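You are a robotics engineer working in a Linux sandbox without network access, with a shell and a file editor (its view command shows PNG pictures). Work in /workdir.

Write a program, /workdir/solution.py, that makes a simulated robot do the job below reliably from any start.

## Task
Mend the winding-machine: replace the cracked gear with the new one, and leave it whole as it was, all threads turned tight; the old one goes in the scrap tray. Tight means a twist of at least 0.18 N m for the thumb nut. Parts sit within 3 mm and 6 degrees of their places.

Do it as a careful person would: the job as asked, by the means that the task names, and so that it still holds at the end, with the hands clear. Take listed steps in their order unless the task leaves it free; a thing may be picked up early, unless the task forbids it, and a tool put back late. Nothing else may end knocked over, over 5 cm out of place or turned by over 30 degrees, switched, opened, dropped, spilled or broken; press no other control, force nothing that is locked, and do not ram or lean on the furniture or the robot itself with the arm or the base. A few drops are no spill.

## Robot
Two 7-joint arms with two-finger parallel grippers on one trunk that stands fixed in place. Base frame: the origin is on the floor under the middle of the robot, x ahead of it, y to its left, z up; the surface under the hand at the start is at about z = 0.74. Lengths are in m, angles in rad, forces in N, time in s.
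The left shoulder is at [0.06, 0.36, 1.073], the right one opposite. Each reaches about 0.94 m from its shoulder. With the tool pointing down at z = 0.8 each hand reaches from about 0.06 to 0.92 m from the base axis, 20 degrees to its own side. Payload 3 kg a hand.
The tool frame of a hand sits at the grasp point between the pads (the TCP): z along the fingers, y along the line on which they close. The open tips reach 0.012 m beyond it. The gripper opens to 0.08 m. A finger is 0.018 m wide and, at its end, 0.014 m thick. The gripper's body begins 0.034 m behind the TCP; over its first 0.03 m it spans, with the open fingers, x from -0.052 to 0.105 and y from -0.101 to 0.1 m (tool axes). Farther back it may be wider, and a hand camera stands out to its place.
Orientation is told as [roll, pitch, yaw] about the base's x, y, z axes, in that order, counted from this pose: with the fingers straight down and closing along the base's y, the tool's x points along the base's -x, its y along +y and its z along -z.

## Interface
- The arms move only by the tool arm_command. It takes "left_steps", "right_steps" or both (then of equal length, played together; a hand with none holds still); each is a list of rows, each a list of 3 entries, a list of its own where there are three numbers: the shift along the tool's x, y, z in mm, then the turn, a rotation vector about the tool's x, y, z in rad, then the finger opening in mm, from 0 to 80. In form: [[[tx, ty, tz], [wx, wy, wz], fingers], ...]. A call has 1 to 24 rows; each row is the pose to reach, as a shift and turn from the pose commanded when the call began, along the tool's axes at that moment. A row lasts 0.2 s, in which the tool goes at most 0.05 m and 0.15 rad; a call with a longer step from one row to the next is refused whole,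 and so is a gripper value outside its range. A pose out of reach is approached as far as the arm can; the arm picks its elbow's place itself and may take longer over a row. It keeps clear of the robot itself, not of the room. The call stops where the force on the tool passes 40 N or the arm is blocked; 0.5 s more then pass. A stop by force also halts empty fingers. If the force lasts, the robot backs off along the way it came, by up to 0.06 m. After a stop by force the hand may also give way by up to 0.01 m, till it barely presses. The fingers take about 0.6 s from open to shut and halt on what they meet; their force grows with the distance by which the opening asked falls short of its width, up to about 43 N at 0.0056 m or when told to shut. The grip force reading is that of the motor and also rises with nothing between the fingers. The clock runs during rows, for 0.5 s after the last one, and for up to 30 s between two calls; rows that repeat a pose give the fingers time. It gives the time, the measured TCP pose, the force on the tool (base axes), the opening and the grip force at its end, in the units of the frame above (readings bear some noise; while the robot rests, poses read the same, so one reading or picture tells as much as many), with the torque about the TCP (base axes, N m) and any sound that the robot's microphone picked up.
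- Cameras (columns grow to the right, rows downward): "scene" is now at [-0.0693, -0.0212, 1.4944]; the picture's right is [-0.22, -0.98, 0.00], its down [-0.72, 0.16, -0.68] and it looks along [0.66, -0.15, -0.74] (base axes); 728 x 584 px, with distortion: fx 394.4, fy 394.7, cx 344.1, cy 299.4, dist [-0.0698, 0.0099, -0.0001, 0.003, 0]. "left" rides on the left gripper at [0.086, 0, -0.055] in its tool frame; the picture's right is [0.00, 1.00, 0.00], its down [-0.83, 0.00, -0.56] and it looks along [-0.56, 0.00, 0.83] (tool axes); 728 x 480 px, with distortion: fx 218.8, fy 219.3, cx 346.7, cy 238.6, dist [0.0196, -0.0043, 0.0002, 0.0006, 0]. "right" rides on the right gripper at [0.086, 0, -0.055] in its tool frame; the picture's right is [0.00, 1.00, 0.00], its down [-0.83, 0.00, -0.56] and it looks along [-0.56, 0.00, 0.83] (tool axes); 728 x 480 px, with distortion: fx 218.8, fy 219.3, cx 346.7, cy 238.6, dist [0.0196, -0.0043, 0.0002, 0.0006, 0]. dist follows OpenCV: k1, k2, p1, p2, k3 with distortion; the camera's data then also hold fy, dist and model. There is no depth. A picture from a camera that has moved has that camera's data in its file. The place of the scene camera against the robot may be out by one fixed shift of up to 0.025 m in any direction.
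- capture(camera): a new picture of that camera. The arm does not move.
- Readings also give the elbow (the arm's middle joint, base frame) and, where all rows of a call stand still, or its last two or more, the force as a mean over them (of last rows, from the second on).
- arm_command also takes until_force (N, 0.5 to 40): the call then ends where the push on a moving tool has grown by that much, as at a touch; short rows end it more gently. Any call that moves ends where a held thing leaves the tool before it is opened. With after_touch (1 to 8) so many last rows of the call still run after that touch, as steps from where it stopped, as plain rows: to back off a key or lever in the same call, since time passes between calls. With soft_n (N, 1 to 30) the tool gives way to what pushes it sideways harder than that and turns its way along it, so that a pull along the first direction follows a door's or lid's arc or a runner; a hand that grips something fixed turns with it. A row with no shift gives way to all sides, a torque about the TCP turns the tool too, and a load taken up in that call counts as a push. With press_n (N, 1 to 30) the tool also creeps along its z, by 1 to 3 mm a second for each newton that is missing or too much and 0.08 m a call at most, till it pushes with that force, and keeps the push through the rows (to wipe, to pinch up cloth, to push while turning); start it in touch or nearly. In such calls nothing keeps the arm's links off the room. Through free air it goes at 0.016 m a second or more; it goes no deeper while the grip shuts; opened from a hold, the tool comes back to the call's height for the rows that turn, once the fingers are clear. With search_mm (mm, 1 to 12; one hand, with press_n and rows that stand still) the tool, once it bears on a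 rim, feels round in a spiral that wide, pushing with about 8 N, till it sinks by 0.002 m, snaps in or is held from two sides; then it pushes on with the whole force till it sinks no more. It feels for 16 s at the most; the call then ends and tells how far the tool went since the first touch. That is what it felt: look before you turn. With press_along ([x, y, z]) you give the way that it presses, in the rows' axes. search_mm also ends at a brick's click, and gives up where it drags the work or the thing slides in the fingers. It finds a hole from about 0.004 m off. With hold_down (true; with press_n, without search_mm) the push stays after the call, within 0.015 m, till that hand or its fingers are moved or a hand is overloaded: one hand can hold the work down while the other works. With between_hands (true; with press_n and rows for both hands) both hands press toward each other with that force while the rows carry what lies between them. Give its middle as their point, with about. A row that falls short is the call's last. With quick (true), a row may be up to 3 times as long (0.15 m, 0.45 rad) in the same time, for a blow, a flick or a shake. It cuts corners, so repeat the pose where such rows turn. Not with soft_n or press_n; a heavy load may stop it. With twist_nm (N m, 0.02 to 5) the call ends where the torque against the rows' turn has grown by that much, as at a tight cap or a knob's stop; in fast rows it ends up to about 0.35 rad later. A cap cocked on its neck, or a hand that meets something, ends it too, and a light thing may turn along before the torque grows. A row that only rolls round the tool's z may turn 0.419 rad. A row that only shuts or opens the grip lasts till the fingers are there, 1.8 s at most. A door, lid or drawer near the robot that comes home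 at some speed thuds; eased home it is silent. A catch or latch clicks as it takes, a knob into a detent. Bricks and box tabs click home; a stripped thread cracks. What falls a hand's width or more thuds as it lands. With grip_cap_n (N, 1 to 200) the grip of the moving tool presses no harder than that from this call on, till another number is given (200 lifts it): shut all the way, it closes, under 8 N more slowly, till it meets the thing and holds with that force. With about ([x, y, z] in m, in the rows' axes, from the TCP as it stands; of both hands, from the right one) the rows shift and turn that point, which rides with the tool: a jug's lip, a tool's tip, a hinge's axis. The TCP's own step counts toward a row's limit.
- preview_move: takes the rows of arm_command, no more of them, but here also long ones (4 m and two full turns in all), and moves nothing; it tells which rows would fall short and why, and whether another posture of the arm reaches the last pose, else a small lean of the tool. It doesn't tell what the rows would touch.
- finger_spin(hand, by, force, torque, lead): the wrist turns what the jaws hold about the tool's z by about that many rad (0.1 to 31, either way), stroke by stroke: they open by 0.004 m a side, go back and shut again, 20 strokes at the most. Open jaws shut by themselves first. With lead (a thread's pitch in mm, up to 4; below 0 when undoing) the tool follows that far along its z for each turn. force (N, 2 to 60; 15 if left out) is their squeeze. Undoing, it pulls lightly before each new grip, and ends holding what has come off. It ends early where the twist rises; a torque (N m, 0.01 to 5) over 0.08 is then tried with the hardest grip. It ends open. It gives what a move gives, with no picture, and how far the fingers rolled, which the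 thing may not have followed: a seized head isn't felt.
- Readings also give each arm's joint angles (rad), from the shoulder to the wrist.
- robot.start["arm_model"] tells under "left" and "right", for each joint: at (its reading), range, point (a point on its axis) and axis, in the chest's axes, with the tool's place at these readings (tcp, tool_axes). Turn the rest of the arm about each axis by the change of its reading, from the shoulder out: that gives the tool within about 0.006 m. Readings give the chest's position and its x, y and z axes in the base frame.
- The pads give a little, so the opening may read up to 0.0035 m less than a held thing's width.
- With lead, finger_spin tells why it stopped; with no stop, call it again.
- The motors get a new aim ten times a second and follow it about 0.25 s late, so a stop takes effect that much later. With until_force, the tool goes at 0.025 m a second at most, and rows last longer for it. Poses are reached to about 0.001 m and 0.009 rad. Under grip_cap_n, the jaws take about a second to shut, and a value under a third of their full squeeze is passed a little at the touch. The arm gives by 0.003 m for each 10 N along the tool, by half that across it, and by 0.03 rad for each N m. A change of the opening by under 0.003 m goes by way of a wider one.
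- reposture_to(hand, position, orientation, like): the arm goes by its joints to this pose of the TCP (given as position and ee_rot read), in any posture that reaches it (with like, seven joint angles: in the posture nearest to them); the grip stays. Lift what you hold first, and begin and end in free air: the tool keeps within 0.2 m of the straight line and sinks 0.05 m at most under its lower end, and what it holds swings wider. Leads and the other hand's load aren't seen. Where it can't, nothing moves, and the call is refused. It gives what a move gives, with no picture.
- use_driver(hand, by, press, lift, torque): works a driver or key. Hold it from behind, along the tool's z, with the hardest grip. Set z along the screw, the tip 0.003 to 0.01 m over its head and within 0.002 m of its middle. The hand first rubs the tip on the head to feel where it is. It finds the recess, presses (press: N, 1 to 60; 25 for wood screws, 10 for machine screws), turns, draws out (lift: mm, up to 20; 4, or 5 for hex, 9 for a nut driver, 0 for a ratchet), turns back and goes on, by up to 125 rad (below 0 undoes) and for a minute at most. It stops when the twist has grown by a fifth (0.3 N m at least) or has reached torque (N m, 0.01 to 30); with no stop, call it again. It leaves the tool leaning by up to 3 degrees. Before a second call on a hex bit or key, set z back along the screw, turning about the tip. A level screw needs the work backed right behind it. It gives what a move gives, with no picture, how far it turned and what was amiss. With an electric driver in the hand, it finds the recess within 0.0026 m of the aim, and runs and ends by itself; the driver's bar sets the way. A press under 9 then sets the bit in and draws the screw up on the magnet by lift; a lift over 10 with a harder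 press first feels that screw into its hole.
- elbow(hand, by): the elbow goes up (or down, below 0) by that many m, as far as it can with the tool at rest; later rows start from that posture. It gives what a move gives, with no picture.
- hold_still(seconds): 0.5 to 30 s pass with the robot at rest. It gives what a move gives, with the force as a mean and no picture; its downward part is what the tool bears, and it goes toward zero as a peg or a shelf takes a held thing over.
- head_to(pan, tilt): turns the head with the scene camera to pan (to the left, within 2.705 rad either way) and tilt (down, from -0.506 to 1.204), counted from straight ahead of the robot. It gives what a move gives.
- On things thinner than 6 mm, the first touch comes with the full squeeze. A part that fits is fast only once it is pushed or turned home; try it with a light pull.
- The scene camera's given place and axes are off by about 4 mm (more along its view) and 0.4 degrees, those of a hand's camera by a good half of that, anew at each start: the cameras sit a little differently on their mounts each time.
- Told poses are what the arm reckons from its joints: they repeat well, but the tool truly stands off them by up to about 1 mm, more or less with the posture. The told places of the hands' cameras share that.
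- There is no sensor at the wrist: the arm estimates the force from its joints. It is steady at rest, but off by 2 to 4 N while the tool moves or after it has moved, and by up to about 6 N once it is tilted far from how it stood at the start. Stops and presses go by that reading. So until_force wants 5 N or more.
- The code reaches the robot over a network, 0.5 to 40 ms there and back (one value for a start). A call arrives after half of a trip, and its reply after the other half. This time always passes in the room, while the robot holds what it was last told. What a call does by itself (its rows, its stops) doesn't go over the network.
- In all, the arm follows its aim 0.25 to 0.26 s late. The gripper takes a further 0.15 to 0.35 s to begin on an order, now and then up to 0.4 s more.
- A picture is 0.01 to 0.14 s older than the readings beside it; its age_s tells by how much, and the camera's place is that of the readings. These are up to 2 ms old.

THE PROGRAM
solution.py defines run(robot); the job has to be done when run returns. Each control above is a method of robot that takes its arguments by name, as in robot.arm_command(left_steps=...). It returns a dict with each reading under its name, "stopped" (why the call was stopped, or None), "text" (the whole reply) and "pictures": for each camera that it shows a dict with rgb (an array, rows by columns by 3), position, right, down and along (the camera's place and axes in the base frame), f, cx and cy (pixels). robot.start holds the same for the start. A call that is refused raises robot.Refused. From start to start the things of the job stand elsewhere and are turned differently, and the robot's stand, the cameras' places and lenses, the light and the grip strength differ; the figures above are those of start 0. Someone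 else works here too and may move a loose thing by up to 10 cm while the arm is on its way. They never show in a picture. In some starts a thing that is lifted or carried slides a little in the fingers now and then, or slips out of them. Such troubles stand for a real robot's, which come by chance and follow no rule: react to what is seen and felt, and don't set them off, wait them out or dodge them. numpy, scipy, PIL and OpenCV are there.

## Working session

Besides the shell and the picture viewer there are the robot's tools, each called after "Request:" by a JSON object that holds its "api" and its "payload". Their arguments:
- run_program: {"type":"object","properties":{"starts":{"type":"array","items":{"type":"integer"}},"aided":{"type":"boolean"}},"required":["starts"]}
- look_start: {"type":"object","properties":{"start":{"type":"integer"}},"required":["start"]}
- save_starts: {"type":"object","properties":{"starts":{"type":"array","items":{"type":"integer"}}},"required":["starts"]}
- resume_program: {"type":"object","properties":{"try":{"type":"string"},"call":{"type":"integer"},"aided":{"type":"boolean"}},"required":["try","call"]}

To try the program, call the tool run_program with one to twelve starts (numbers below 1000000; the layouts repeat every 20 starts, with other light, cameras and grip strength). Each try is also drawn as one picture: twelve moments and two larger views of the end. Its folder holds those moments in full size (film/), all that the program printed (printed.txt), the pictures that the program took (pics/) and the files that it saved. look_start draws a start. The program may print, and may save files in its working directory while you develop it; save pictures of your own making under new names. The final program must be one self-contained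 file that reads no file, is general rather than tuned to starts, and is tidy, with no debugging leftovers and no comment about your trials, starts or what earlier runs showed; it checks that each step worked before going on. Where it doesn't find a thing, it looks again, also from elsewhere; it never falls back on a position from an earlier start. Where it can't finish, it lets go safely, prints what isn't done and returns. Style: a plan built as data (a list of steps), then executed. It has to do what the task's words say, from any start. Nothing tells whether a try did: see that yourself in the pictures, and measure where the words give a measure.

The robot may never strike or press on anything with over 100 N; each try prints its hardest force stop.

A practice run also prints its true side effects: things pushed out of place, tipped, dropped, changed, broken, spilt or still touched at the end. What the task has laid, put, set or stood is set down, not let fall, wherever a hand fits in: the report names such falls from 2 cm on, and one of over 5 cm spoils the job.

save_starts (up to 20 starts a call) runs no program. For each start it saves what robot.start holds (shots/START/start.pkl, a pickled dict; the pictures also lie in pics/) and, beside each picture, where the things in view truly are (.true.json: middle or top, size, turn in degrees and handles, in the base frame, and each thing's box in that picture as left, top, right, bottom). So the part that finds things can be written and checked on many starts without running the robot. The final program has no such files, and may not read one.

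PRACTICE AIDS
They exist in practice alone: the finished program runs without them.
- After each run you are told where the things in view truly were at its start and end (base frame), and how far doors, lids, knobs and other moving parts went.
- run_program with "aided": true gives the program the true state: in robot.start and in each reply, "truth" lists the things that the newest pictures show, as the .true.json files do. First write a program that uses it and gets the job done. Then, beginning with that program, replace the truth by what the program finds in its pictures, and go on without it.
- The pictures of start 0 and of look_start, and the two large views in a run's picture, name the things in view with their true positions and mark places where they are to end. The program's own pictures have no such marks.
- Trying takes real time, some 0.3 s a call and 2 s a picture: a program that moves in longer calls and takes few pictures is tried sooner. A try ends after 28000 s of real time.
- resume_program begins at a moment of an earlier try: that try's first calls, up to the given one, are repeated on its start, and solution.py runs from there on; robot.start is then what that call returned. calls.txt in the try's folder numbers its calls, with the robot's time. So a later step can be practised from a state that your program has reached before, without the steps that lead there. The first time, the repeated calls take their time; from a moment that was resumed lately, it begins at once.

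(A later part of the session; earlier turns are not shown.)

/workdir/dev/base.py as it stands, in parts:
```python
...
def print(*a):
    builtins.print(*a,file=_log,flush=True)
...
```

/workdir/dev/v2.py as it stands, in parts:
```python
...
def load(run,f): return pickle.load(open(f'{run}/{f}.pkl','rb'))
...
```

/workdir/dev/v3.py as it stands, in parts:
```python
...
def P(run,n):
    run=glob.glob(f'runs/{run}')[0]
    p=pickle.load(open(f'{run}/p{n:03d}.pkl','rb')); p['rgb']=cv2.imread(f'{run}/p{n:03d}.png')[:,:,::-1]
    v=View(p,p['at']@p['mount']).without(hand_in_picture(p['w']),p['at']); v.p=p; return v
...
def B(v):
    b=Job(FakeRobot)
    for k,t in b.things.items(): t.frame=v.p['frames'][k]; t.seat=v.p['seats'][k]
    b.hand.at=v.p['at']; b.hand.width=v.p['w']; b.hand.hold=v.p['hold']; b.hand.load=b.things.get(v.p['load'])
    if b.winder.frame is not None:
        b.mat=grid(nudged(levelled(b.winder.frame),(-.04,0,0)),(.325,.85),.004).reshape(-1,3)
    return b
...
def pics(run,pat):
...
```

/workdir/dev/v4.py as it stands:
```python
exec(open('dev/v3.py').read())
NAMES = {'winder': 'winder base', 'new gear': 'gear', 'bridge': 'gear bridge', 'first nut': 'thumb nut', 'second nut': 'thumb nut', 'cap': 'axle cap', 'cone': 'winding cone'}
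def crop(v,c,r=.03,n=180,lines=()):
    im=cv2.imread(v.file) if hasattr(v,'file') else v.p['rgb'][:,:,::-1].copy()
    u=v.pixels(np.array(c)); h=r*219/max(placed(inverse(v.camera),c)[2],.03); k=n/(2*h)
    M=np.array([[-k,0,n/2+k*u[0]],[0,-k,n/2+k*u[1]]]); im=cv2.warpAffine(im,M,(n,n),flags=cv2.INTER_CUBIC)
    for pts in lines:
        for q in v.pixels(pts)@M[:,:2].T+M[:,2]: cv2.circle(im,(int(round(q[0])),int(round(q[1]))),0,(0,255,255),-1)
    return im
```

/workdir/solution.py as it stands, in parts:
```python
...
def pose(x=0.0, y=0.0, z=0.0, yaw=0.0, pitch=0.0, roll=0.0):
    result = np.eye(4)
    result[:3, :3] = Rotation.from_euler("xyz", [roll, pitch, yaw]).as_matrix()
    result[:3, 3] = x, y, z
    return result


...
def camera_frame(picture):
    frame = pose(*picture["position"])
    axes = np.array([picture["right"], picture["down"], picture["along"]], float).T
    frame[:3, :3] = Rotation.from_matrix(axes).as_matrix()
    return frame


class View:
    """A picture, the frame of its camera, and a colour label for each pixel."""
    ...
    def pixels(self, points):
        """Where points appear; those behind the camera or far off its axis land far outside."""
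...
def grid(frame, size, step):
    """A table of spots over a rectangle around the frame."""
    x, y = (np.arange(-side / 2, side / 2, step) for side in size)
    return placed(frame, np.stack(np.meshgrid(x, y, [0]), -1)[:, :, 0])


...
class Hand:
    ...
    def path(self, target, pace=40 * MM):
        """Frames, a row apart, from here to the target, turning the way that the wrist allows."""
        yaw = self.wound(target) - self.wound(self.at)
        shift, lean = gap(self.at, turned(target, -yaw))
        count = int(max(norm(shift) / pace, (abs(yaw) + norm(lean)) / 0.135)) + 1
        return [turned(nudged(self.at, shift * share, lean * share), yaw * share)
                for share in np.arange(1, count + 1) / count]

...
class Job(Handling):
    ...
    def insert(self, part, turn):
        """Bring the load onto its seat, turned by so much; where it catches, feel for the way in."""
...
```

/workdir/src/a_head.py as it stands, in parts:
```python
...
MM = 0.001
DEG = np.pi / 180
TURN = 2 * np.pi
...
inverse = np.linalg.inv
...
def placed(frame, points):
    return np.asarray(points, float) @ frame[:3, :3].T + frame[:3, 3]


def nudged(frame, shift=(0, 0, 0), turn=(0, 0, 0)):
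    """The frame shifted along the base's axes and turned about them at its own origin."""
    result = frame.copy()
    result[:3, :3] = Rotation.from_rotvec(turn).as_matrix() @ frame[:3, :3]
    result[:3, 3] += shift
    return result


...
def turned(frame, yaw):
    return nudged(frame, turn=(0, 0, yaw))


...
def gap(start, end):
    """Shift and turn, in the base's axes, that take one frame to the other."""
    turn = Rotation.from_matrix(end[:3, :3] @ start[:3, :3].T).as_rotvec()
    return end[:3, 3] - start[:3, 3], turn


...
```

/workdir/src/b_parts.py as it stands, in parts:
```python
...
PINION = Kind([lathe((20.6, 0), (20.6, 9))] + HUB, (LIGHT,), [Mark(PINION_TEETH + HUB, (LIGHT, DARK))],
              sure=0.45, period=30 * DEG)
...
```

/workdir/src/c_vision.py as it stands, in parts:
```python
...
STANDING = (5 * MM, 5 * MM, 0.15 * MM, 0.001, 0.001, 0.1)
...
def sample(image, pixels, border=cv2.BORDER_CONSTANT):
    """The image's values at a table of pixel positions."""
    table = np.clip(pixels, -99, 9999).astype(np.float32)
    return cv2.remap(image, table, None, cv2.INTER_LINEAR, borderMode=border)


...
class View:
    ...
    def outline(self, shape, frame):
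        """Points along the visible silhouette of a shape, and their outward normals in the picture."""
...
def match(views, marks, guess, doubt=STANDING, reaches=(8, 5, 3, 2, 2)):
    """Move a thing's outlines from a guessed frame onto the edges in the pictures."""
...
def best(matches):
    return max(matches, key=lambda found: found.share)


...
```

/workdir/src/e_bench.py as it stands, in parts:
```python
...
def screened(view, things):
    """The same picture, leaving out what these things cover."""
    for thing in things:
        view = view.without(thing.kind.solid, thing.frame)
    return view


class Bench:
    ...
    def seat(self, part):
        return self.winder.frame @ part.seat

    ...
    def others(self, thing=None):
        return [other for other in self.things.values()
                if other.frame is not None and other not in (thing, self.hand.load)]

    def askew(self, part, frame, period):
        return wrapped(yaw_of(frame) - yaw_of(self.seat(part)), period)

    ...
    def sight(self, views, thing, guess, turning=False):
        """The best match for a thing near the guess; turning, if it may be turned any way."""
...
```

View /workdir/v/m208.png

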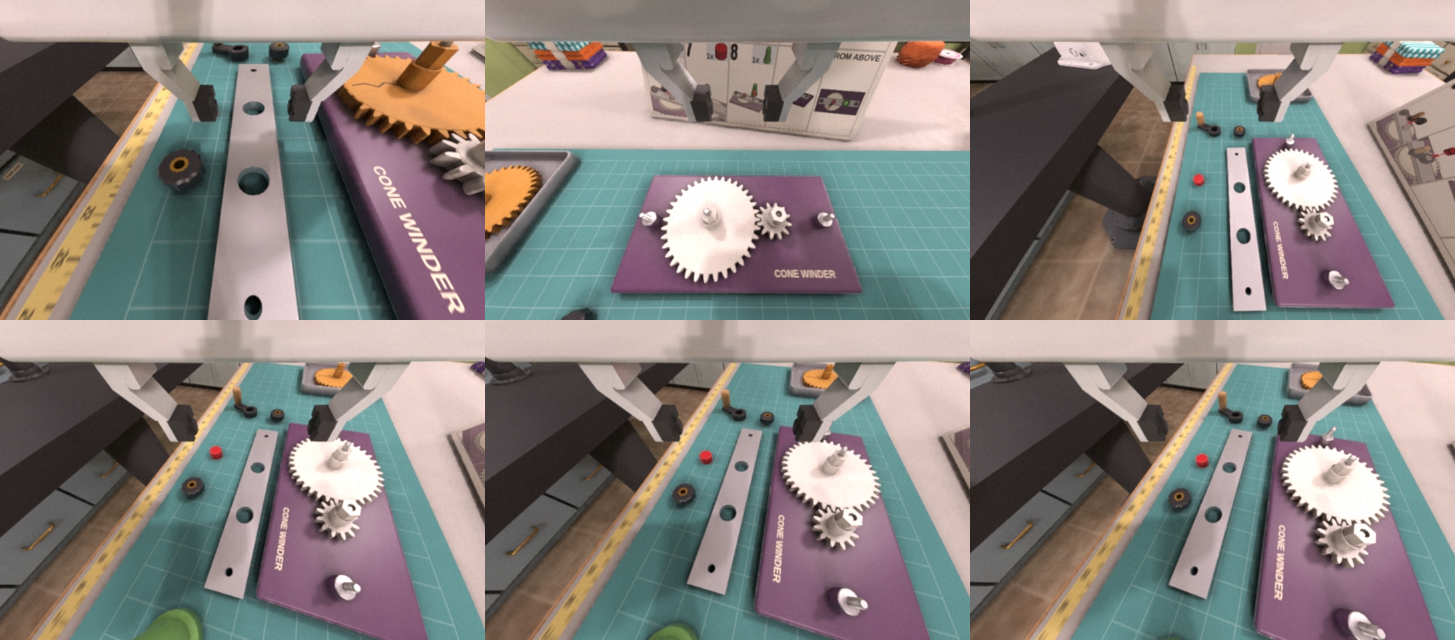

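Request:
{"api": "run_program", "payload": {"starts": [210,211,212,213,214,215,216,217,218,219,220,221], "aided": false}}

```text
start 210: the program ran to its end; ended at 745 s after 540 calls; force stops 0; side effects: none; picture: runs/022_start210/film.png
truly, at the start (base frame, m): pinion middle [0.485, -0.143, 0.786], turned -75.0 degrees; gear middle [0.472, -0.368, 0.768], turned -81.0 degrees; gear bridge middle [0.485, -0.1, 0.787], turned -90.0 degrees; crank middle [0.471, -0.062, 0.813], turned 150.0 degrees; winding cone middle [0.485, -0.143, 0.834], turned -75.0 degrees; axle cap middle [0.485, -0.07, 0.811], turned -90.0 degrees; thumb nut middle [0.485, 0.0, 0.799], turned -90.0 degrees; thumb nut middle [0.485, -0.2, 0.799], turned -90.0 degrees; cracked gear middle [0.488, -0.07, 0.786], turned -90.0 degrees; scrap tray top [0.51, 0.235, 0.755], turned -90.0 degrees; scrap tray middle [0.51, 0.235, 0.761], turned -90.0 degrees; winder base middle [0.485, -0.1, 0.782], turned -90.0 degrees; winder leaflet middle [0.767, -0.176, 0.873], turned -94.0 degrees; project board middle [0.445, -0.1, 0.745], turned -90.0 degrees
truly, at the end (base frame, m): pinion middle [0.484, -0.143, 0.786], turned -75.0 degrees; gear middle [0.484, -0.071, 0.786], turned -90.0 degrees; gear bridge middle [0.484, -0.101, 0.787], turned -90.0 degrees; crank middle [0.47, -0.063, 0.813], turned 149.0 degrees; winding cone middle [0.483, -0.144, 0.834], turned -75.0 degrees; axle cap middle [0.484, -0.071, 0.811], turned -91.0 degrees; thumb nut middle [0.484, -0.001, 0.799], turned -161.0 degrees; thumb nut middle [0.483, -0.201, 0.799], turned -147.0 degrees; cracked gear middle [0.515, 0.234, 0.772], turned -90.0 degrees; scrap tray top [0.51, 0.235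, 0.755], turned -90.0 degrees; yellow t-shirt middle [0.623, -0.671, 0.772], its own corners (two of the hem, then the upper outer ends) [[0.544, -0.676, 0.741], [0.616, -0.667, 0.741], [0.672, -0.769, 0.741], [0.568, -0.594, 0.741]], the middle of its top edge [0.707, -0.693, 0.745], 20% lying open
The winder is mended.

start 211: the program ran to its end; ended at 772 s after 560 calls; force stops 0; side effects: none; picture: runs/022_start211/film.png
truly, at the start (base frame, m): pinion middle [0.535, -0.193, 0.786], turned -75.0 degrees; gear middle [0.507, -0.42, 0.768], turned -136.0 degrees; gear bridge middle [0.535, -0.15, 0.787], turned -90.0 degrees; crank middle [0.521, -0.112, 0.813], turned 150.0 degrees; winding cone middle [0.535, -0.193, 0.834], turned -75.0 degrees; axle cap middle [0.535, -0.12, 0.811], turned -90.0 degrees; thumb nut middle [0.535, -0.05, 0.799], turned -90.0 degrees; thumb nut middle [0.535, -0.25, 0.799], turned -90.0 degrees; cracked gear middle [0.538, -0.12, 0.786], turned -90.0 degrees; scrap tray top [0.56, 0.185, 0.755], turned -90.0 degrees; winder base middle [0.535, -0.15, 0.782], turned -90.0 degrees; project board middle [0.495, -0.15, 0.745], turned -90.0 degrees; scrap tray middle [0.56, 0.185, 0.761], turned -90.0 degrees; winder leaflet middle [0.796, -0.093, 0.873], turned -89.0 degrees
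truly, at the end (base frame, m): pinion middle [0.534, -0.193, 0.786], turned -75.0 degrees; gear middle [0.535, -0.12, 0.786], turned -151.0 degrees; gear bridge middle [0.534, -0.151, 0.787], turned -91.0 degrees; crank middle [0.522, -0.112, 0.813], turned 149.0 degrees; winding cone middle [0.534, -0.193, 0.834], turned -75.0 degrees; axle cap middle [0.535, -0.121, 0.811], turned -91.0 degrees; thumb nut middle [0.536, -0.051, 0.799], turned -167.0 degrees; thumb nut middle [0.534, -0.251, 0.799], turned -103.0 degrees; cracked gear middle [0.564, 0.186, 0.772], turned -90.0 degrees; scrap tray top [0.56, 0.185, 0.755], turned -90.0 degrees; yellow t-shirt middle [0.673, -0.721, 0.772], its own corners (two of the hem, then the upper outer ends) [[0.594, -0.725, 0.741], [0.666, -0.717, 0.741], [0.722, -0.819, 0.741], [0.618, -0.644, 0.741]], the middle of its top edge [0.757, -0.743, 0.745], 20% lying open
take off first nut: the first nut is not in the fingers
The winder is mended.

start 212: the program ran to its end; ended at 1119 s after 699 calls; force stops 0; side effects: none; picture: runs/022_start212/film.png
truly, at the start (base frame, m): pinion middle [0.635, -0.193, 0.786], turned -75.0 degrees; gear middle [0.671, -0.455, 0.768], turned 124.0 degrees; gear bridge middle [0.635, -0.15, 0.787], turned -90.0 degrees; crank middle [0.621, -0.112, 0.813], turned 150.0 degrees; winding cone middle [0.635, -0.193, 0.834], turned -75.0 degrees; axle cap middle [0.635, -0.12, 0.811], turned -90.0 degrees; thumb nut middle [0.635, -0.05, 0.799], turned -90.0 degrees; thumb nut middle [0.635, -0.25, 0.799], turned -90.0 degrees; cracked gear middle [0.638, -0.12, 0.786], turned -90.0 degrees; scrap tray top [0.66, 0.185, 0.755], turned -90.0 degrees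; winder base middle [0.635, -0.15, 0.782], turned -90.0 degrees; scrap tray middle [0.66, 0.185, 0.761], turned -90.0 degrees; project board middle [0.595, -0.15, 0.745], turned -90.0 degrees; winder leaflet middle [0.906, -0.199, 0.873], turned -95.0 degrees
truly, at the end (base frame, m): pinion middle [0.633, -0.193, 0.786], turned -79.0 degrees; gear middle [0.633, -0.121, 0.786], turned 150.0 degrees; gear bridge middle [0.634, -0.15, 0.787], turned -90.0 degrees; crank middle [0.62, -0.113, 0.813], turned 150.0 degrees; winding cone middle [0.633, -0.194, 0.834], turned -79.0 degrees; axle cap middle [0.633, -0.12, 0.811], turned -90.0 degrees; thumb nut middle [0.634, -0.05, 0.799], turned -167.0 degrees; thumb nut middle [0.632, -0.25, 0.799], turned -152.0 degrees; cracked gear middle [0.664, 0.185, 0.772], turned -90.0 degrees; scrap tray top [0.66, 0.185, 0.755], turned -90.0 degrees
scrap cracked gear: the cracked gear is not in the fingers
fit bridge: the bridge leaves no room for the hand
fit bridge: the bridge is not in the fingers
The winder is mended.

start 213: the program ran to its end; ended at 767 s after 552 calls; force stops 0; side effects: none; picture: runs/022_start213/film.png
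truly, at the start (base frame, m): pinion middle [0.685, -0.093, 0.786], turned -75.0 degrees; gear middle [0.682, -0.276, 0.768], turned -152.0 degrees; gear bridge middle [0.685, -0.05, 0.787], turned -90.0 degrees; crank middle [0.671, -0.012, 0.813], turned 150.0 degrees; winding cone middle [0.685, -0.093, 0.834], turned -75.0 degrees; axle cap middle [0.685, -0.02, 0.811], turned -90.0 degrees; thumb nut middle [0.685, 0.05, 0.799], turned -90.0 degrees; thumb nut middle [0.685, -0.15, 0.799], turned -90.0 degrees; cracked gear middle [0.688, -0.02, 0.786], turned -90.0 degrees; scrap tray top [0.71, 0.285, 0.755], turned -90.0 degrees; scrap tray middle [0.71, 0.285, 0.761], turned -90.0 degrees; project board middle [0.645, -0.05, 0.745], turned -90.0 degrees; winder base middle [0.685, -0.05, 0.782], turned -90.0 degrees
truly, at the end (base frame, m): pinion middle [0.683, -0.094, 0.786], turned -75.0 degrees; gear middle [0.683, -0.021, 0.786], turned -150.0 degrees; gear bridge middle [0.682, -0.051, 0.787], turned -90.0 degrees; crank middle [0.67, -0.013, 0.813], turned 150.0 degrees; winding cone middle [0.682, -0.094, 0.834], turned -75.0 degrees; axle cap middle [0.683, -0.021, 0.811], turned -90.0 degrees; thumb nut middle [0.683, 0.049, 0.799], turned -176.0 degrees; thumb nut middle [0.683, -0.151, 0.799], turned -147.0 degrees; cracked gear middle [0.714, 0.284, 0.772], turned -90.0 degrees; scrap tray top [0.71, 0.285, 0.755], turned -90.0 degrees
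The winder is mended.

start 214: the program ran to its end; ended at 836 s after 597 calls; force stops 0; side effects: none; picture: runs/022_start214/film.png
truly, at the start (base frame, m): pinion middle [0.685, -0.193, 0.786], turned -75.0 degrees; gear middle [0.663, -0.445, 0.768], turned 90.0 degrees; gear bridge middle [0.685, -0.15, 0.787], turned -90.0 degrees; crank middle [0.671, -0.112, 0.813], turned 150.0 degrees; winding cone middle [0.685, -0.193, 0.834], turned -75.0 degrees; axle cap middle [0.685, -0.12, 0.811], turned -90.0 degrees; thumb nut middle [0.685, -0.05, 0.799], turned -90.0 degrees; thumb nut middle [0.685, -0.25, 0.799], turned -90.0 degrees; cracked gear middle [0.688, -0.12, 0.786], turned -90.0 degrees; scrap tray top [0.71, 0.185, 0.755], turned -90.0 degrees; scrap tray middle [0.71, 0.185, 0.761], turned -90.0 degrees; project board middle [0.645, -0.15, 0.745], turned -90.0 degrees; winder base middle [0.685, -0.15, 0.782], turned -90.0 degrees
truly, at the end (base frame, m): pinion middle [0.683, -0.194, 0.786], turned -75.0 degrees; gear middle [0.683, -0.122, 0.786], turned 89.0 degrees; gear bridge middle [0.683, -0.152, 0.787], turned -90.0 degrees; crank middle [0.67, -0.114, 0.813], turned 149.0 degrees; winding cone middle [0.683, -0.194, 0.834], turned -76.0 degrees; axle cap middle [0.684, -0.122, 0.811], turned -90.0 degrees; thumb nut middle [0.684, -0.052, 0.799], turned -168.0 degrees; thumb nut middle [0.683, -0.252, 0.799], turned -135.0 degrees; cracked gear middle [0.712, 0.188, 0.772], turned -30.0 degrees; scrap tray top [0.71, 0.185, 0.755], turned -90.0 degrees
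take off bridge: the bridge is not in the fingers
The winder is mended.

start 215: the program ran to its end; ended at 832 s after 596 calls; force stops 0; side effects: none; picture: runs/022_start215/film.png
truly, at the start (base frame, m): pinion middle [0.635, -0.293, 0.786], turned -75.0 degrees; gear middle [0.565, -0.461, 0.768], turned -103.0 degrees; gear bridge middle [0.635, -0.25, 0.787], turned -90.0 degrees; crank middle [0.621, -0.212, 0.813], turned 150.0 degrees; winding cone middle [0.635, -0.293, 0.834], turned -75.0 degrees; axle cap middle [0.635, -0.22, 0.811], turned -90.0 degrees; thumb nut middle [0.635, -0.15, 0.799], turned -90.0 degrees; thumb nut middle [0.635, -0.35, 0.799], turned -90.0 degrees; cracked gear middle [0.638, -0.22, 0.786], turned -90.0 degrees; scrap tray top [0.66, 0.085, 0.755], turned -90.0 degrees; scrap tray middle [0.66, 0.085, 0.761], turned -90.0 degrees; project board middle [0.595, -0.25, 0.745], turned -90.0 degrees; winder base middle [0.635, -0.25, 0.782], turned -90.0 degrees
truly, at the end (base frame, m): pinion middle [0.635, -0.293, 0.786], turned -75.0 degrees; gear middle [0.635, -0.221, 0.786], turned -90.0 degrees; gear bridge middle [0.635, -0.252, 0.787], turned -90.0 degrees; crank middle [0.621, -0.213, 0.813], turned 150.0 degrees; winding cone middle [0.635, -0.293, 0.834], turned -75.0 degrees; axle cap middle [0.635, -0.221, 0.811], turned -90.0 degrees; thumb nut middle [0.636, -0.151, 0.799], turned -133.0 degrees; thumb nut middle [0.634, -0.351, 0.799], turned -93.0 degrees; cracked gear middle [0.664, 0.084, 0.772], turned -90.0 degrees; scrap tray top [0.661, 0.085, 0.755], turned -90.0 degrees
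take off first nut: the first nut is not in the fingers
The winder is mended.

start 216: the program ran to its end; ended at 747 s after 545 calls; force stops 0; side effects: none; picture: runs/022_start216/film.png
truly, at the start (base frame, m): pinion middle [0.585, -0.293, 0.786], turned -75.0 degrees; gear middle [0.541, -0.554, 0.768], turned -155.0 degrees; gear bridge middle [0.585, -0.25, 0.787], turned -90.0 degrees; crank middle [0.571, -0.212, 0.813], turned 150.0 degrees; winding cone middle [0.585, -0.293, 0.834], turned -75.0 degrees; axle cap middle [0.585, -0.22, 0.811], turned -90.0 degrees; thumb nut middle [0.585, -0.15, 0.799], turned -90.0 degrees; thumb nut middle [0.585, -0.35, 0.799], turned -90.0 degrees; cracked gear middle [0.588, -0.22, 0.786], turned -90.0 degrees; scrap tray top [0.61, 0.085, 0.755], turned -90.0 degrees; project board middle [0.545, -0.25, 0.745], turned -90.0 degrees; winder base middle [0.585, -0.25, 0.782], turned -90.0 degrees; scrap tray middle [0.61, 0.085, 0.761], turned -90.0 degrees; winder leaflet middle [0.826, -0.187, 0.873], turned -91.0 degrees
truly, at the end (base frame, m): pinion middle [0.583, -0.292, 0.786], turned -76.0 degrees; gear middle [0.583, -0.219, 0.786], turned -151.0 degrees; gear bridge middle [0.583, -0.249, 0.787], turned -90.0 degrees; crank middle [0.57, -0.211, 0.813], turned 149.0 degrees; winding cone middle [0.583, -0.292, 0.834], turned -76.0 degrees; axle cap middle [0.583, -0.22, 0.811], turned -91.0 degrees; thumb nut middle [0.584, -0.15, 0.799], turned -170.0 degrees; thumb nut middle [0.583, -0.35, 0.799], turned -136.0 degrees; cracked gear middle [0.613, 0.087, 0.772], turned -90.0 degrees; scrap tray top [0.61, 0.085, 0.755], turned -90.0 degrees
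The winder is mended.

start 217: the program ran to its end; ended at 798 s after 569 calls; force stops 0; side effects: none; picture: runs/022_start217/film.png
truly, at the start (base frame, m): pinion middle [0.685, -0.193, 0.786], turned -75.0 degrees; gear middle [0.701, -0.456, 0.768], turned -3.0 degrees; gear bridge middle [0.685, -0.15, 0.787], turned -90.0 degrees; crank middle [0.671, -0.112, 0.813], turned 150.0 degrees; winding cone middle [0.685, -0.193, 0.834], turned -75.0 degrees; axle cap middle [0.685, -0.12, 0.811], turned -90.0 degrees; thumb nut middle [0.685, -0.05, 0.799], turned -90.0 degrees; thumb nut middle [0.685, -0.25, 0.799], turned -90.0 degrees; cracked gear middle [0.688, -0.12, 0.786], turned -90.0 degrees; scrap tray top [0.71, 0.185, 0.755], turned -90.0 degrees; scrap tray middle [0.71, 0.185, 0.761], turned -90.0 degrees; project board middle [0.645, -0.15, 0.745], turned -90.0 degrees; winder base middle [0.685, -0.15, 0.782], turned -90.0 degrees
truly, at the end (base frame, m): pinion middle [0.684, -0.193, 0.786], turned -75.0 degrees; gear middle [0.684, -0.121, 0.786], turned -30.0 degrees; gear bridge middle [0.684, -0.152, 0.787], turned -90.0 degrees; crank middle [0.67, -0.114, 0.813], turned 150.0 degrees; winding cone middle [0.684, -0.193, 0.834], turned -75.0 degrees; axle cap middle [0.684, -0.121, 0.811], turned -90.0 degrees; thumb nut middle [0.684, -0.051, 0.799], turned -175.0 degrees; thumb nut middle [0.684, -0.251, 0.799], turned -137.0 degrees; cracked gear middle [0.714, 0.184, 0.772], turned -90.0 degrees; scrap tray top [0.71, 0.185, 0.755], turned -90.0 degrees
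The winder is mended.

start 218: the program ran to its end; ended at 764 s after 532 calls; force stops 0; side effects: none; picture: runs/022_start218/film.png
truly, at the start (base frame, m): pinion middle [0.635, -0.193, 0.786], turned -75.0 degrees; gear middle [0.651, -0.441, 0.768], turned 152.0 degrees; gear bridge middle [0.635, -0.15, 0.787], turned -90.0 degrees; crank middle [0.621, -0.112, 0.813], turned 150.0 degrees; winding cone middle [0.635, -0.193, 0.834], turned -75.0 degrees; axle cap middle [0.635, -0.12, 0.811], turned -90.0 degrees; thumb nut middle [0.635, -0.05, 0.799], turned -90.0 degrees; thumb nut middle [0.635, -0.25, 0.799], turned -90.0 degrees; cracked gear middle [0.638, -0.12, 0.786], turned -90.0 degrees; scrap tray top [0.66, 0.185, 0.755], turned -90.0 degrees; scrap tray middle [0.66, 0.185, 0.761], turned -90.0 degrees; project board middle [0.595, -0.15, 0.745], turned -90.0 degrees; winder base middle [0.635, -0.15, 0.782], turned -90.0 degrees
truly, at the end (base frame, m): pinion middle [0.633, -0.193, 0.786], turned -76.0 degrees; gear middle [0.634, -0.12, 0.786], turned 150.0 degrees; gear bridge middle [0.633, -0.15, 0.787], turned -90.0 degrees; crank middle [0.62, -0.113, 0.813], turned 150.0 degrees; winding cone middle [0.633, -0.193, 0.834], turned -76.0 degrees; axle cap middle [0.634, -0.12, 0.811], turned -91.0 degrees; thumb nut middle [0.635, -0.05, 0.799], turned -160.0 degrees; thumb nut middle [0.633, -0.25, 0.799], turned -142.0 degrees; cracked gear middle [0.664, 0.184, 0.772], turned -90.0 degrees; scrap tray top [0.66, 0.185, 0.755], turned -90.0 degrees
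The winder is mended.

start 219: the program ran to its end; ended at 859 s after 598 calls; force stops 0; side effects: none; picture: runs/022_start219/film.png
truly, at the start (base frame, m): pinion middle [0.635, -0.193, 0.786], turned -75.0 degrees; gear middle [0.596, -0.387, 0.768], turned -112.0 degrees; gear bridge middle [0.635, -0.15, 0.787], turned -90.0 degrees; crank middle [0.621, -0.112, 0.813], turned 150.0 degrees; winding cone middle [0.635, -0.193, 0.834], turned -75.0 degrees; axle cap middle [0.635, -0.12, 0.811], turned -90.0 degrees; thumb nut middle [0.635, -0.05, 0.799], turned -90.0 degrees; thumb nut middle [0.635, -0.25, 0.799], turned -90.0 degrees; cracked gear middle [0.638, -0.12, 0.786], turned -90.0 degrees; scrap tray top [0.66, 0.185, 0.755], turned -90.0 degrees; scrap tray middle [0.66, 0.185, 0.761], turned -90.0 degrees; winder base middle [0.635, -0.15, 0.782], turned -90.0 degrees; project board middle [0.595, -0.15, 0.745], turned -90.0 degrees
truly, at the end (base frame, m): pinion middle [0.633, -0.193, 0.786], turned -76.0 degrees; gear middle [0.634, -0.12, 0.786], turned -92.0 degrees; gear bridge middle [0.634, -0.15, 0.787], turned -91.0 degrees; crank middle [0.621, -0.112, 0.813], turned 147.0 degrees; winding cone middle [0.633, -0.193, 0.834], turned -76.0 degrees; axle cap middle [0.635, -0.121, 0.811], turned -75.0 degrees; thumb nut middle [0.635, -0.051, 0.799], turned -166.0 degrees; thumb nut middle [0.633, -0.251, 0.799], turned -51.0 degrees; cracked gear middle [0.664, 0.186, 0.772], turned -90.0 degrees; scrap tray top [0.66, 0.185, 0.755], turned -90.0 degrees
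fit first nut: the first nut leaves no room for the hand
The winder is mended.

start 220: the program ran to its end; ended at 973 s after 641 calls; force stops 0; side effects: none; picture: runs/022_start220/film.png
truly, at the start (base frame, m): pinion middle [0.585, -0.193, 0.786], turned -75.0 degrees; gear middle [0.586, -0.483, 0.768], turned 34.0 degrees; gear bridge middle [0.585, -0.15, 0.787], turned -90.0 degrees; crank middle [0.571, -0.112, 0.813], turned 150.0 degrees; winding cone middle [0.585, -0.193, 0.834], turned -75.0 degrees; axle cap middle [0.585, -0.12, 0.811], turned -90.0 degrees; thumb nut middle [0.585, -0.05, 0.799], turned -90.0 degrees; thumb nut middle [0.585, -0.25, 0.799], turned -90.0 degrees; cracked gear middle [0.588, -0.12, 0.786], turned -90.0 degrees; scrap tray top [0.61, 0.185, 0.755], turned -90.0 degrees; scrap tray middle [0.61, 0.185, 0.761], turned -90.0 degrees; winder base middle [0.585, -0.15, 0.782], turned -90.0 degrees; project board middle [0.545, -0.15, 0.745], turned -90.0 degrees; winder leaflet middle [0.842, -0.149, 0.873], turned -87.0 degrees
truly, at the end (base frame, m): pinion middle [0.584, -0.193, 0.786], turned -87.0 degrees; gear middle [0.585, -0.12, 0.786], turned 31.0 degrees; gear bridge middle [0.584, -0.15, 0.787], turned -90.0 degrees; crank middle [0.571, -0.112, 0.813], turned 151.0 degrees; winding cone middle [0.584, -0.193, 0.834], turned -27.0 degrees; axle cap middle [0.585, -0.12, 0.811], turned -90.0 degrees; thumb nut middle [0.585, -0.05, 0.799], turned -167.0 degrees; thumb nut middle [0.584, -0.25, 0.799], turned -157.0 degrees; cracked gear middle [0.613, 0.185, 0.772], turned -90.0 degrees; scrap tray top [0.61, 0.185, 0.755], turned -90.0 degrees
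take off cone: the cone is not in the fingers
fit new gear: the new gear is not in the fingers
The winder is mended.

start 221: the program ran to its end; ended at 877 s after 612 calls; force stops 0; side effects: none; picture: runs/022_start221/film.png
truly, at the start (base frame, m): pinion middle [0.535, -0.143, 0.786], turned -75.0 degrees; gear middle [0.481, -0.346, 0.768], turned -9.0 degrees; gear bridge middle [0.535, -0.1, 0.787], turned -90.0 degrees; crank middle [0.521, -0.062, 0.813], turned 150.0 degrees; winding cone middle [0.535, -0.143, 0.834], turned -75.0 degrees; axle cap middle [0.535, -0.07, 0.811], turned -90.0 degrees; thumb nut middle [0.535, 0.0, 0.799], turned -90.0 degrees; thumb nut middle [0.535, -0.2, 0.799], turned -90.0 degrees; cracked gear middle [0.538, -0.07, 0.786], turned -90.0 degrees; scrap tray top [0.56, 0.235, 0.755], turned -90.0 degrees; scrap tray middle [0.56, 0.235, 0.761], turned -90.0 degrees; winder base middle [0.535, -0.1, 0.782], turned -90.0 degrees; project board middle [0.495, -0.1, 0.745], turned -90.0 degrees; winder leaflet middle [0.795, -0.115, 0.873], turned -94.0 degrees
truly, at the end (base frame, m): pinion middle [0.534, -0.143, 0.786], turned -76.0 degrees; gear middle [0.533, -0.07, 0.786], turned -90.0 degrees; gear bridge middle [0.534, -0.1, 0.787], turned -90.0 degrees; crank middle [0.519, -0.063, 0.813], turned 150.0 degrees; winding cone middle [0.534, -0.144, 0.834], turned -76.0 degrees; axle cap middle [0.533, -0.071, 0.811], turned -90.0 degrees; thumb nut middle [0.533, -0.001, 0.799], turned -171.0 degrees; thumb nut middle [0.534, -0.201, 0.799], turned -153.0 degrees; cracked gear middle [0.565, 0.235, 0.772], turned -90.0 degrees; scrap tray top [0.56, 0.235, 0.755], turned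 -90.0 degrees; yellow t-shirt middle [0.673, -0.671, 0.772], its own corners (two of the hem, then the upper outer ends) [[0.594, -0.675, 0.741], [0.666, -0.667, 0.741], [0.722, -0.769, 0.741], [0.618, -0.594, 0.741]], the middle of its top edge [0.757, -0.693, 0.745], 20% lying open
fit bridge: the bridge is not in the fingers
fit crank: the crank is not in the fingers
The winder is mended.
```

```bash
cd /workdir; ls runs/022_start220/pics | grep right.png | sed 's/_right.png//' | tr '\n' ' '; echo; cat runs/022_start220/pics/007_right.json | tr -d ' \n' | cut -c1-600; echo; cat dev/v3.py | head -40
```

```text
000 007 010 012 015 018 020 024 036 045 048 050 053 057 060 062 065 089 092 094 096 103 106 118 127 129 133 146 155 158 161 171 180 183 186 242 250 253 257 312 320 323 327 340 352 356 358 362 376 379 382 398 400 403 405 409 411 413 415 419 423 434 445 447 451 462 472 474 478 490 545 547 551 560 614 616 620 632 639 641 645 655 663 665 668 689 691 693 
{"position":[0.5233,-0.1521,0.9857],"right":[0.0022,1.0,-0.0019],"down":[0.8279,-0.0007,0.5609],"along":[0.5609,-0.0028,-0.8279],"f":218.8,"cx":346.7,"cy":238.6,"fy":219.3,"dist":[0.0196,-0.0043,0.0002,0.0006,0],"model":"radial","age_s":0.048}

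exec(open('dev/v2.py').read())
def P(run,n):
    run=glob.glob(f'runs/{run}')[0]
    p=pickle.load(open(f'{run}/p{n:03d}.pkl','rb')); p['rgb']=cv2.imread(f'{run}/p{n:03d}.png')[:,:,::-1]
    v=View(p,p['at']@p['mount']).without(hand_in_picture(p['w']),p['at']); v.p=p; return v
class FakeRobot:
    start=pickle.load(open('shots/3/start.pkl','rb'))
def B(v):
    b=Job(FakeRobot)
    for k,t in b.things.items(): t.frame=v.p['frames'][k]; t.seat=v.p['seats'][k]
    b.hand.at=v.p['at']; b.hand.width=v.p['w']; b.hand.hold=v.p['hold']; b.hand.load=b.things.get(v.p['load'])
    if b.winder.frame is not None:
        b.mat=grid(nudged(levelled(b.winder.frame),(-.04,0,0)),(.325,.85),.004).reshape(-1,3)
    return b
PAL=np.array([(128,128,0),(128,0,128),(0,200,0),(0,0,255),(0,140,255),(255,255,255),(30,30,30)],np.uint8)
def lab(v): return np.hstack([v.rgb[:,:,::-1].astype(np.uint8),(PAL[v.labels]*(0.4+0.6*v.visible[...,None])).astype(np.uint8)])[::-1,::-1].copy()
def pics(run,pat):
    import re
    n=0;out=[]
    for l in open(glob.glob(f'runs/{run}')[0]+'/log.txt'):
        m=re.search(r'PIC (\d+)',l)
        if m: n=int(m.group(1))
        if re.search(pat,l) and n not in out: out.append(n)
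    return out
```

```bash
cd /workdir && cat > dev/top.py <<'EOF'
# top.py RUN x y z n1 n2 ... : rectified crops
import sys,json,cv2,numpy as np
sys.path.insert(0,'.')
from solution import *
run=sys.argv[1]; x,y,z=map(float,sys.argv[2:5]); ims=[]
for n in sys.argv[5:]:
    p=json.load(open(f'runs/{run}/pics/{n}_right.json')); p['rgb']=cv2.imread(f'runs/{run}/pics/{n}_right.png')
    v=View(p,camera_frame(p)); g=grid(pose(x,y,z),(.1,.1),.00028).transpose(1,0,2)[::-1,::-1]
    im=cv2.remap(p['rgb'],v.pixels(g).astype(np.float32),None,cv2.INTER_CUBIC); cv2.putText(im,n,(4,16),0,.5,(0,255,255)); ims.append(im)
while len(ims)%4: ims.append(ims[0]*0)
cv2.imwrite('v/top.png',np.vstack([np.hstack(ims[k:k+4]) for k in range(0,len(ims),4)]))
EOF
python dev/top.py 022_start220 .585 -.18 .777 018 358 398 419 445 472 639 693
```

```text
(no output)
```

View /workdir/v/top.png

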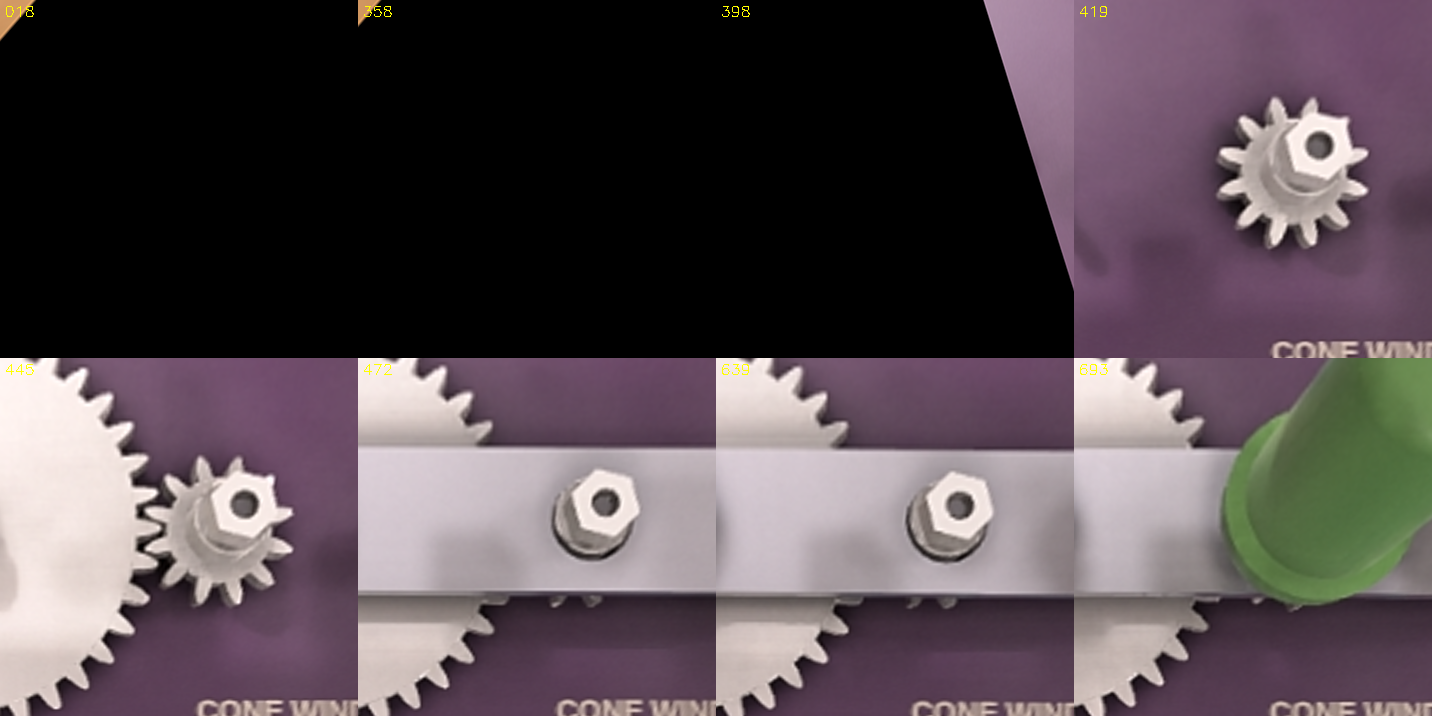

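```bash
cd /workdir && cat > dev/t21.py <<'EOF'
exec(open('dev/v4.py').read())
import os
PIV=(.1*MM,)*3+STANDING[3:]
ims=[]
for r in sorted(glob.glob('runs/020_*')+glob.glob('runs/016_*')):
    r=os.path.basename(r); n=pics(r,'SIGHT cone')[0]; v=P(r,n); b=B(v); cone,pin=b.things['cone'],b.things['pinion']
    cone.frame=b.sight([v],cone,cone.frame).frame
    w=screened(v,b.others(pin)); out=[]
    for g in (b.seat(pin), nudged(b.seat(pin),gap(b.seat(pin),cone.frame)[0]*(1,1,0))):
      for d in (4,):
        f=best(match([w],PINION.marks,turned(g,(k+d)*DEG),PIV,(4,3,2,2)) for k in (-10,0,10))
        out.append('%5.1f (%.2f)'%(b.askew(pin,f.frame,30*DEG)/DEG,f.share))
    T=[t['yaw'] for t in v.p['truth'] if t['name']=='pinion']
    print(r,*out,T,np.round(gap(b.seat(pin),cone.frame)[0][:2]*1000,1))
    ims.append(crop(v,placed(f.frame,(-.012,0,.005)),.024,240,[w.outline(PINION.marks[0].shape,f.frame)[0]]))
cv2.imwrite('v/t21.png',np.vstack([np.hstack(ims[k:k+6]) for k in (0,6)]))
EOF
python dev/t21.py
```

```text
016_start120  -6.0 (0.00)  -6.0 (0.00) [-75.0] [ 0.9 -0.1]
016_start121  -6.0 (0.00)  -6.0 (0.00) [-75.0] [0.4 0.8]
016_start122  -6.0 (0.00)  -6.0 (0.00) [-75.0] [1.  0.2]
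016_start123  -6.0 (0.00)  -6.0 (0.00) [-75.0] [ 0.3 -0.1]
016_start125  -6.0 (0.00)  -6.0 (0.00) [-75.0] [ 0.6 -0.2]
016_start19  -6.0 (0.00)  -6.0 (0.00) [-75.0] [0.5 0.4]
016_start26  -6.0 (0.00)  -6.0 (0.00) [-75.0] [ 0.3 -0.3]
016_start32  -6.0 (0.00)  -6.0 (0.00) [-75.0] [ 0.6 -0. ]
016_start34  -6.0 (0.00)  -6.0 (0.00) [-75.0] [ 0.2 -0.9]
016_start37  -6.0 (0.00)  -6.0 (0.00) [-75.0] [ 0.3 -0.7]
016_start51  -6.0 (0.00)  -6.0 (0.00) [-75.0] [0.5 0.3]
016_start52  -6.0 (0.00)  -6.0 (0.00) [-75.0] [ 0.8 -1.6]
020_start160  -6.0 (0.00)  -6.0 (0.00) [-75.0] [1.3 0.1]
020_start161  -6.0 (0.00)  -6.0 (0.00) [-75.0] [ 0.1 -0.2]
020_start163  -6.0 (0.00)  -6.0 (0.00) [-75.0] [0.1 0.1]
020_start164  -6.0 (0.00)  -6.0 (0.00) [-75.0] [0.3 0.2]
020_start165  -6.0 (0.00)  -6.0 (0.00) [-75.0] [1.  0.3]
020_start166  -6.0 (0.00)  -6.0 (0.00) [-75.0] [0.8 0.3]
020_start167  -6.0 (0.00)  -6.0 (0.00) [-75.0] [ 0.6 -0.1]
020_start169  -6.0 (0.00)  -6.0 (0.00) [-75.0] [ 0.3 -0.2]
020_start170  -6.0 (0.00)  -6.0 (0.00) [-75.0] [0.2 0.1]
020_start173  -6.0 (0.00)  -6.0 (0.00) [-75.0] [ 0.3 -0.2]
020_start175  -6.0 (0.00)  -6.0 (0.00) [-75.0] [0.7 0.1]
020_start176  -6.0 (0.00)  -6.0 (0.00) [-75.0] [0.2 0.1]
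```

View /workdir/v/t21.png

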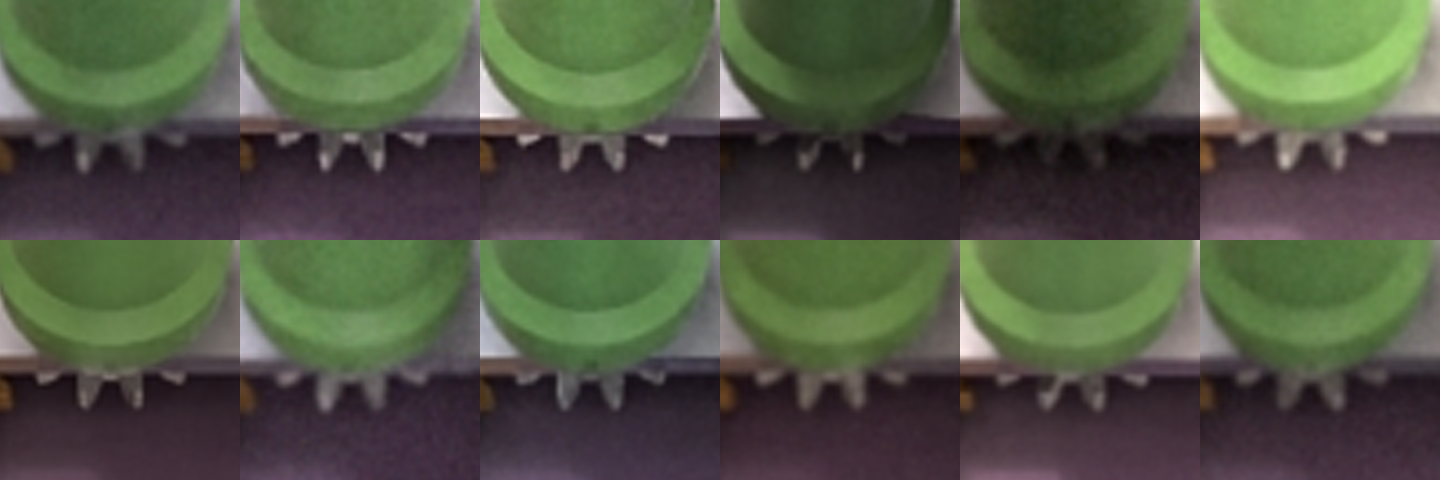

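```bash
cd /workdir && cat > dev/t21.py <<'EOF'
exec(open('dev/v4.py').read())
import os
PIV=(.1*MM,)*3+STANDING[3:]
def teeth(view,frame,period,R=19.3,zs=(2,4,6)):
    eye=placed(inverse(frame),view.camera[:3,3])
    a=np.arctan2(eye[1],eye[0])+np.linspace(-period,period,48,endpoint=False)
    tips=np.array([[(R*np.cos(t),R*np.sin(t),z) for t in a] for z in zs])*MM
    br=sample(view.rgb,view.pixels(placed(frame,tips)))[...,1].mean(0)
    return np.angle(br@np.exp(1j*a*TURN/period))*period/TURN
O=[]
for r in sorted(glob.glob('runs/020_*')+glob.glob('runs/016_*')+glob.glob('runs/018_*')):
    r=os.path.basename(r); n=pics(r,'SIGHT cone')[0]; v=P(r,n); b=B(v); cone,pin=b.things['cone'],b.things['pinion']
    cone.frame=b.sight([v],cone,cone.frame).frame
    w=screened(v,[cone,b.things['bridge']]); out=[]
    for g in (b.seat(pin), nudged(b.seat(pin),gap(b.seat(pin),cone.frame)[0]*(1,1,0))):
        f=best(match([w],PINION.marks,turned(g,(k+4)*DEG),PIV,(4,3,2,2)) for k in (-10,0,10))
        out+=[b.askew(pin,f.frame,30*DEG)/DEG,teeth(v,g,30*DEG)/DEG]
    O.append(out)
O=np.array(O); print(np.round(O.mean(0),1),np.round(O.std(0),1),np.round(abs(O).max(0),1))
EOF
python dev/t21.py
```

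```text
[ 0.6  0.4 -0.2  0.3] [2.1 1.3 1.2 0.7] [9.9 4.6 6.  1.8]
```

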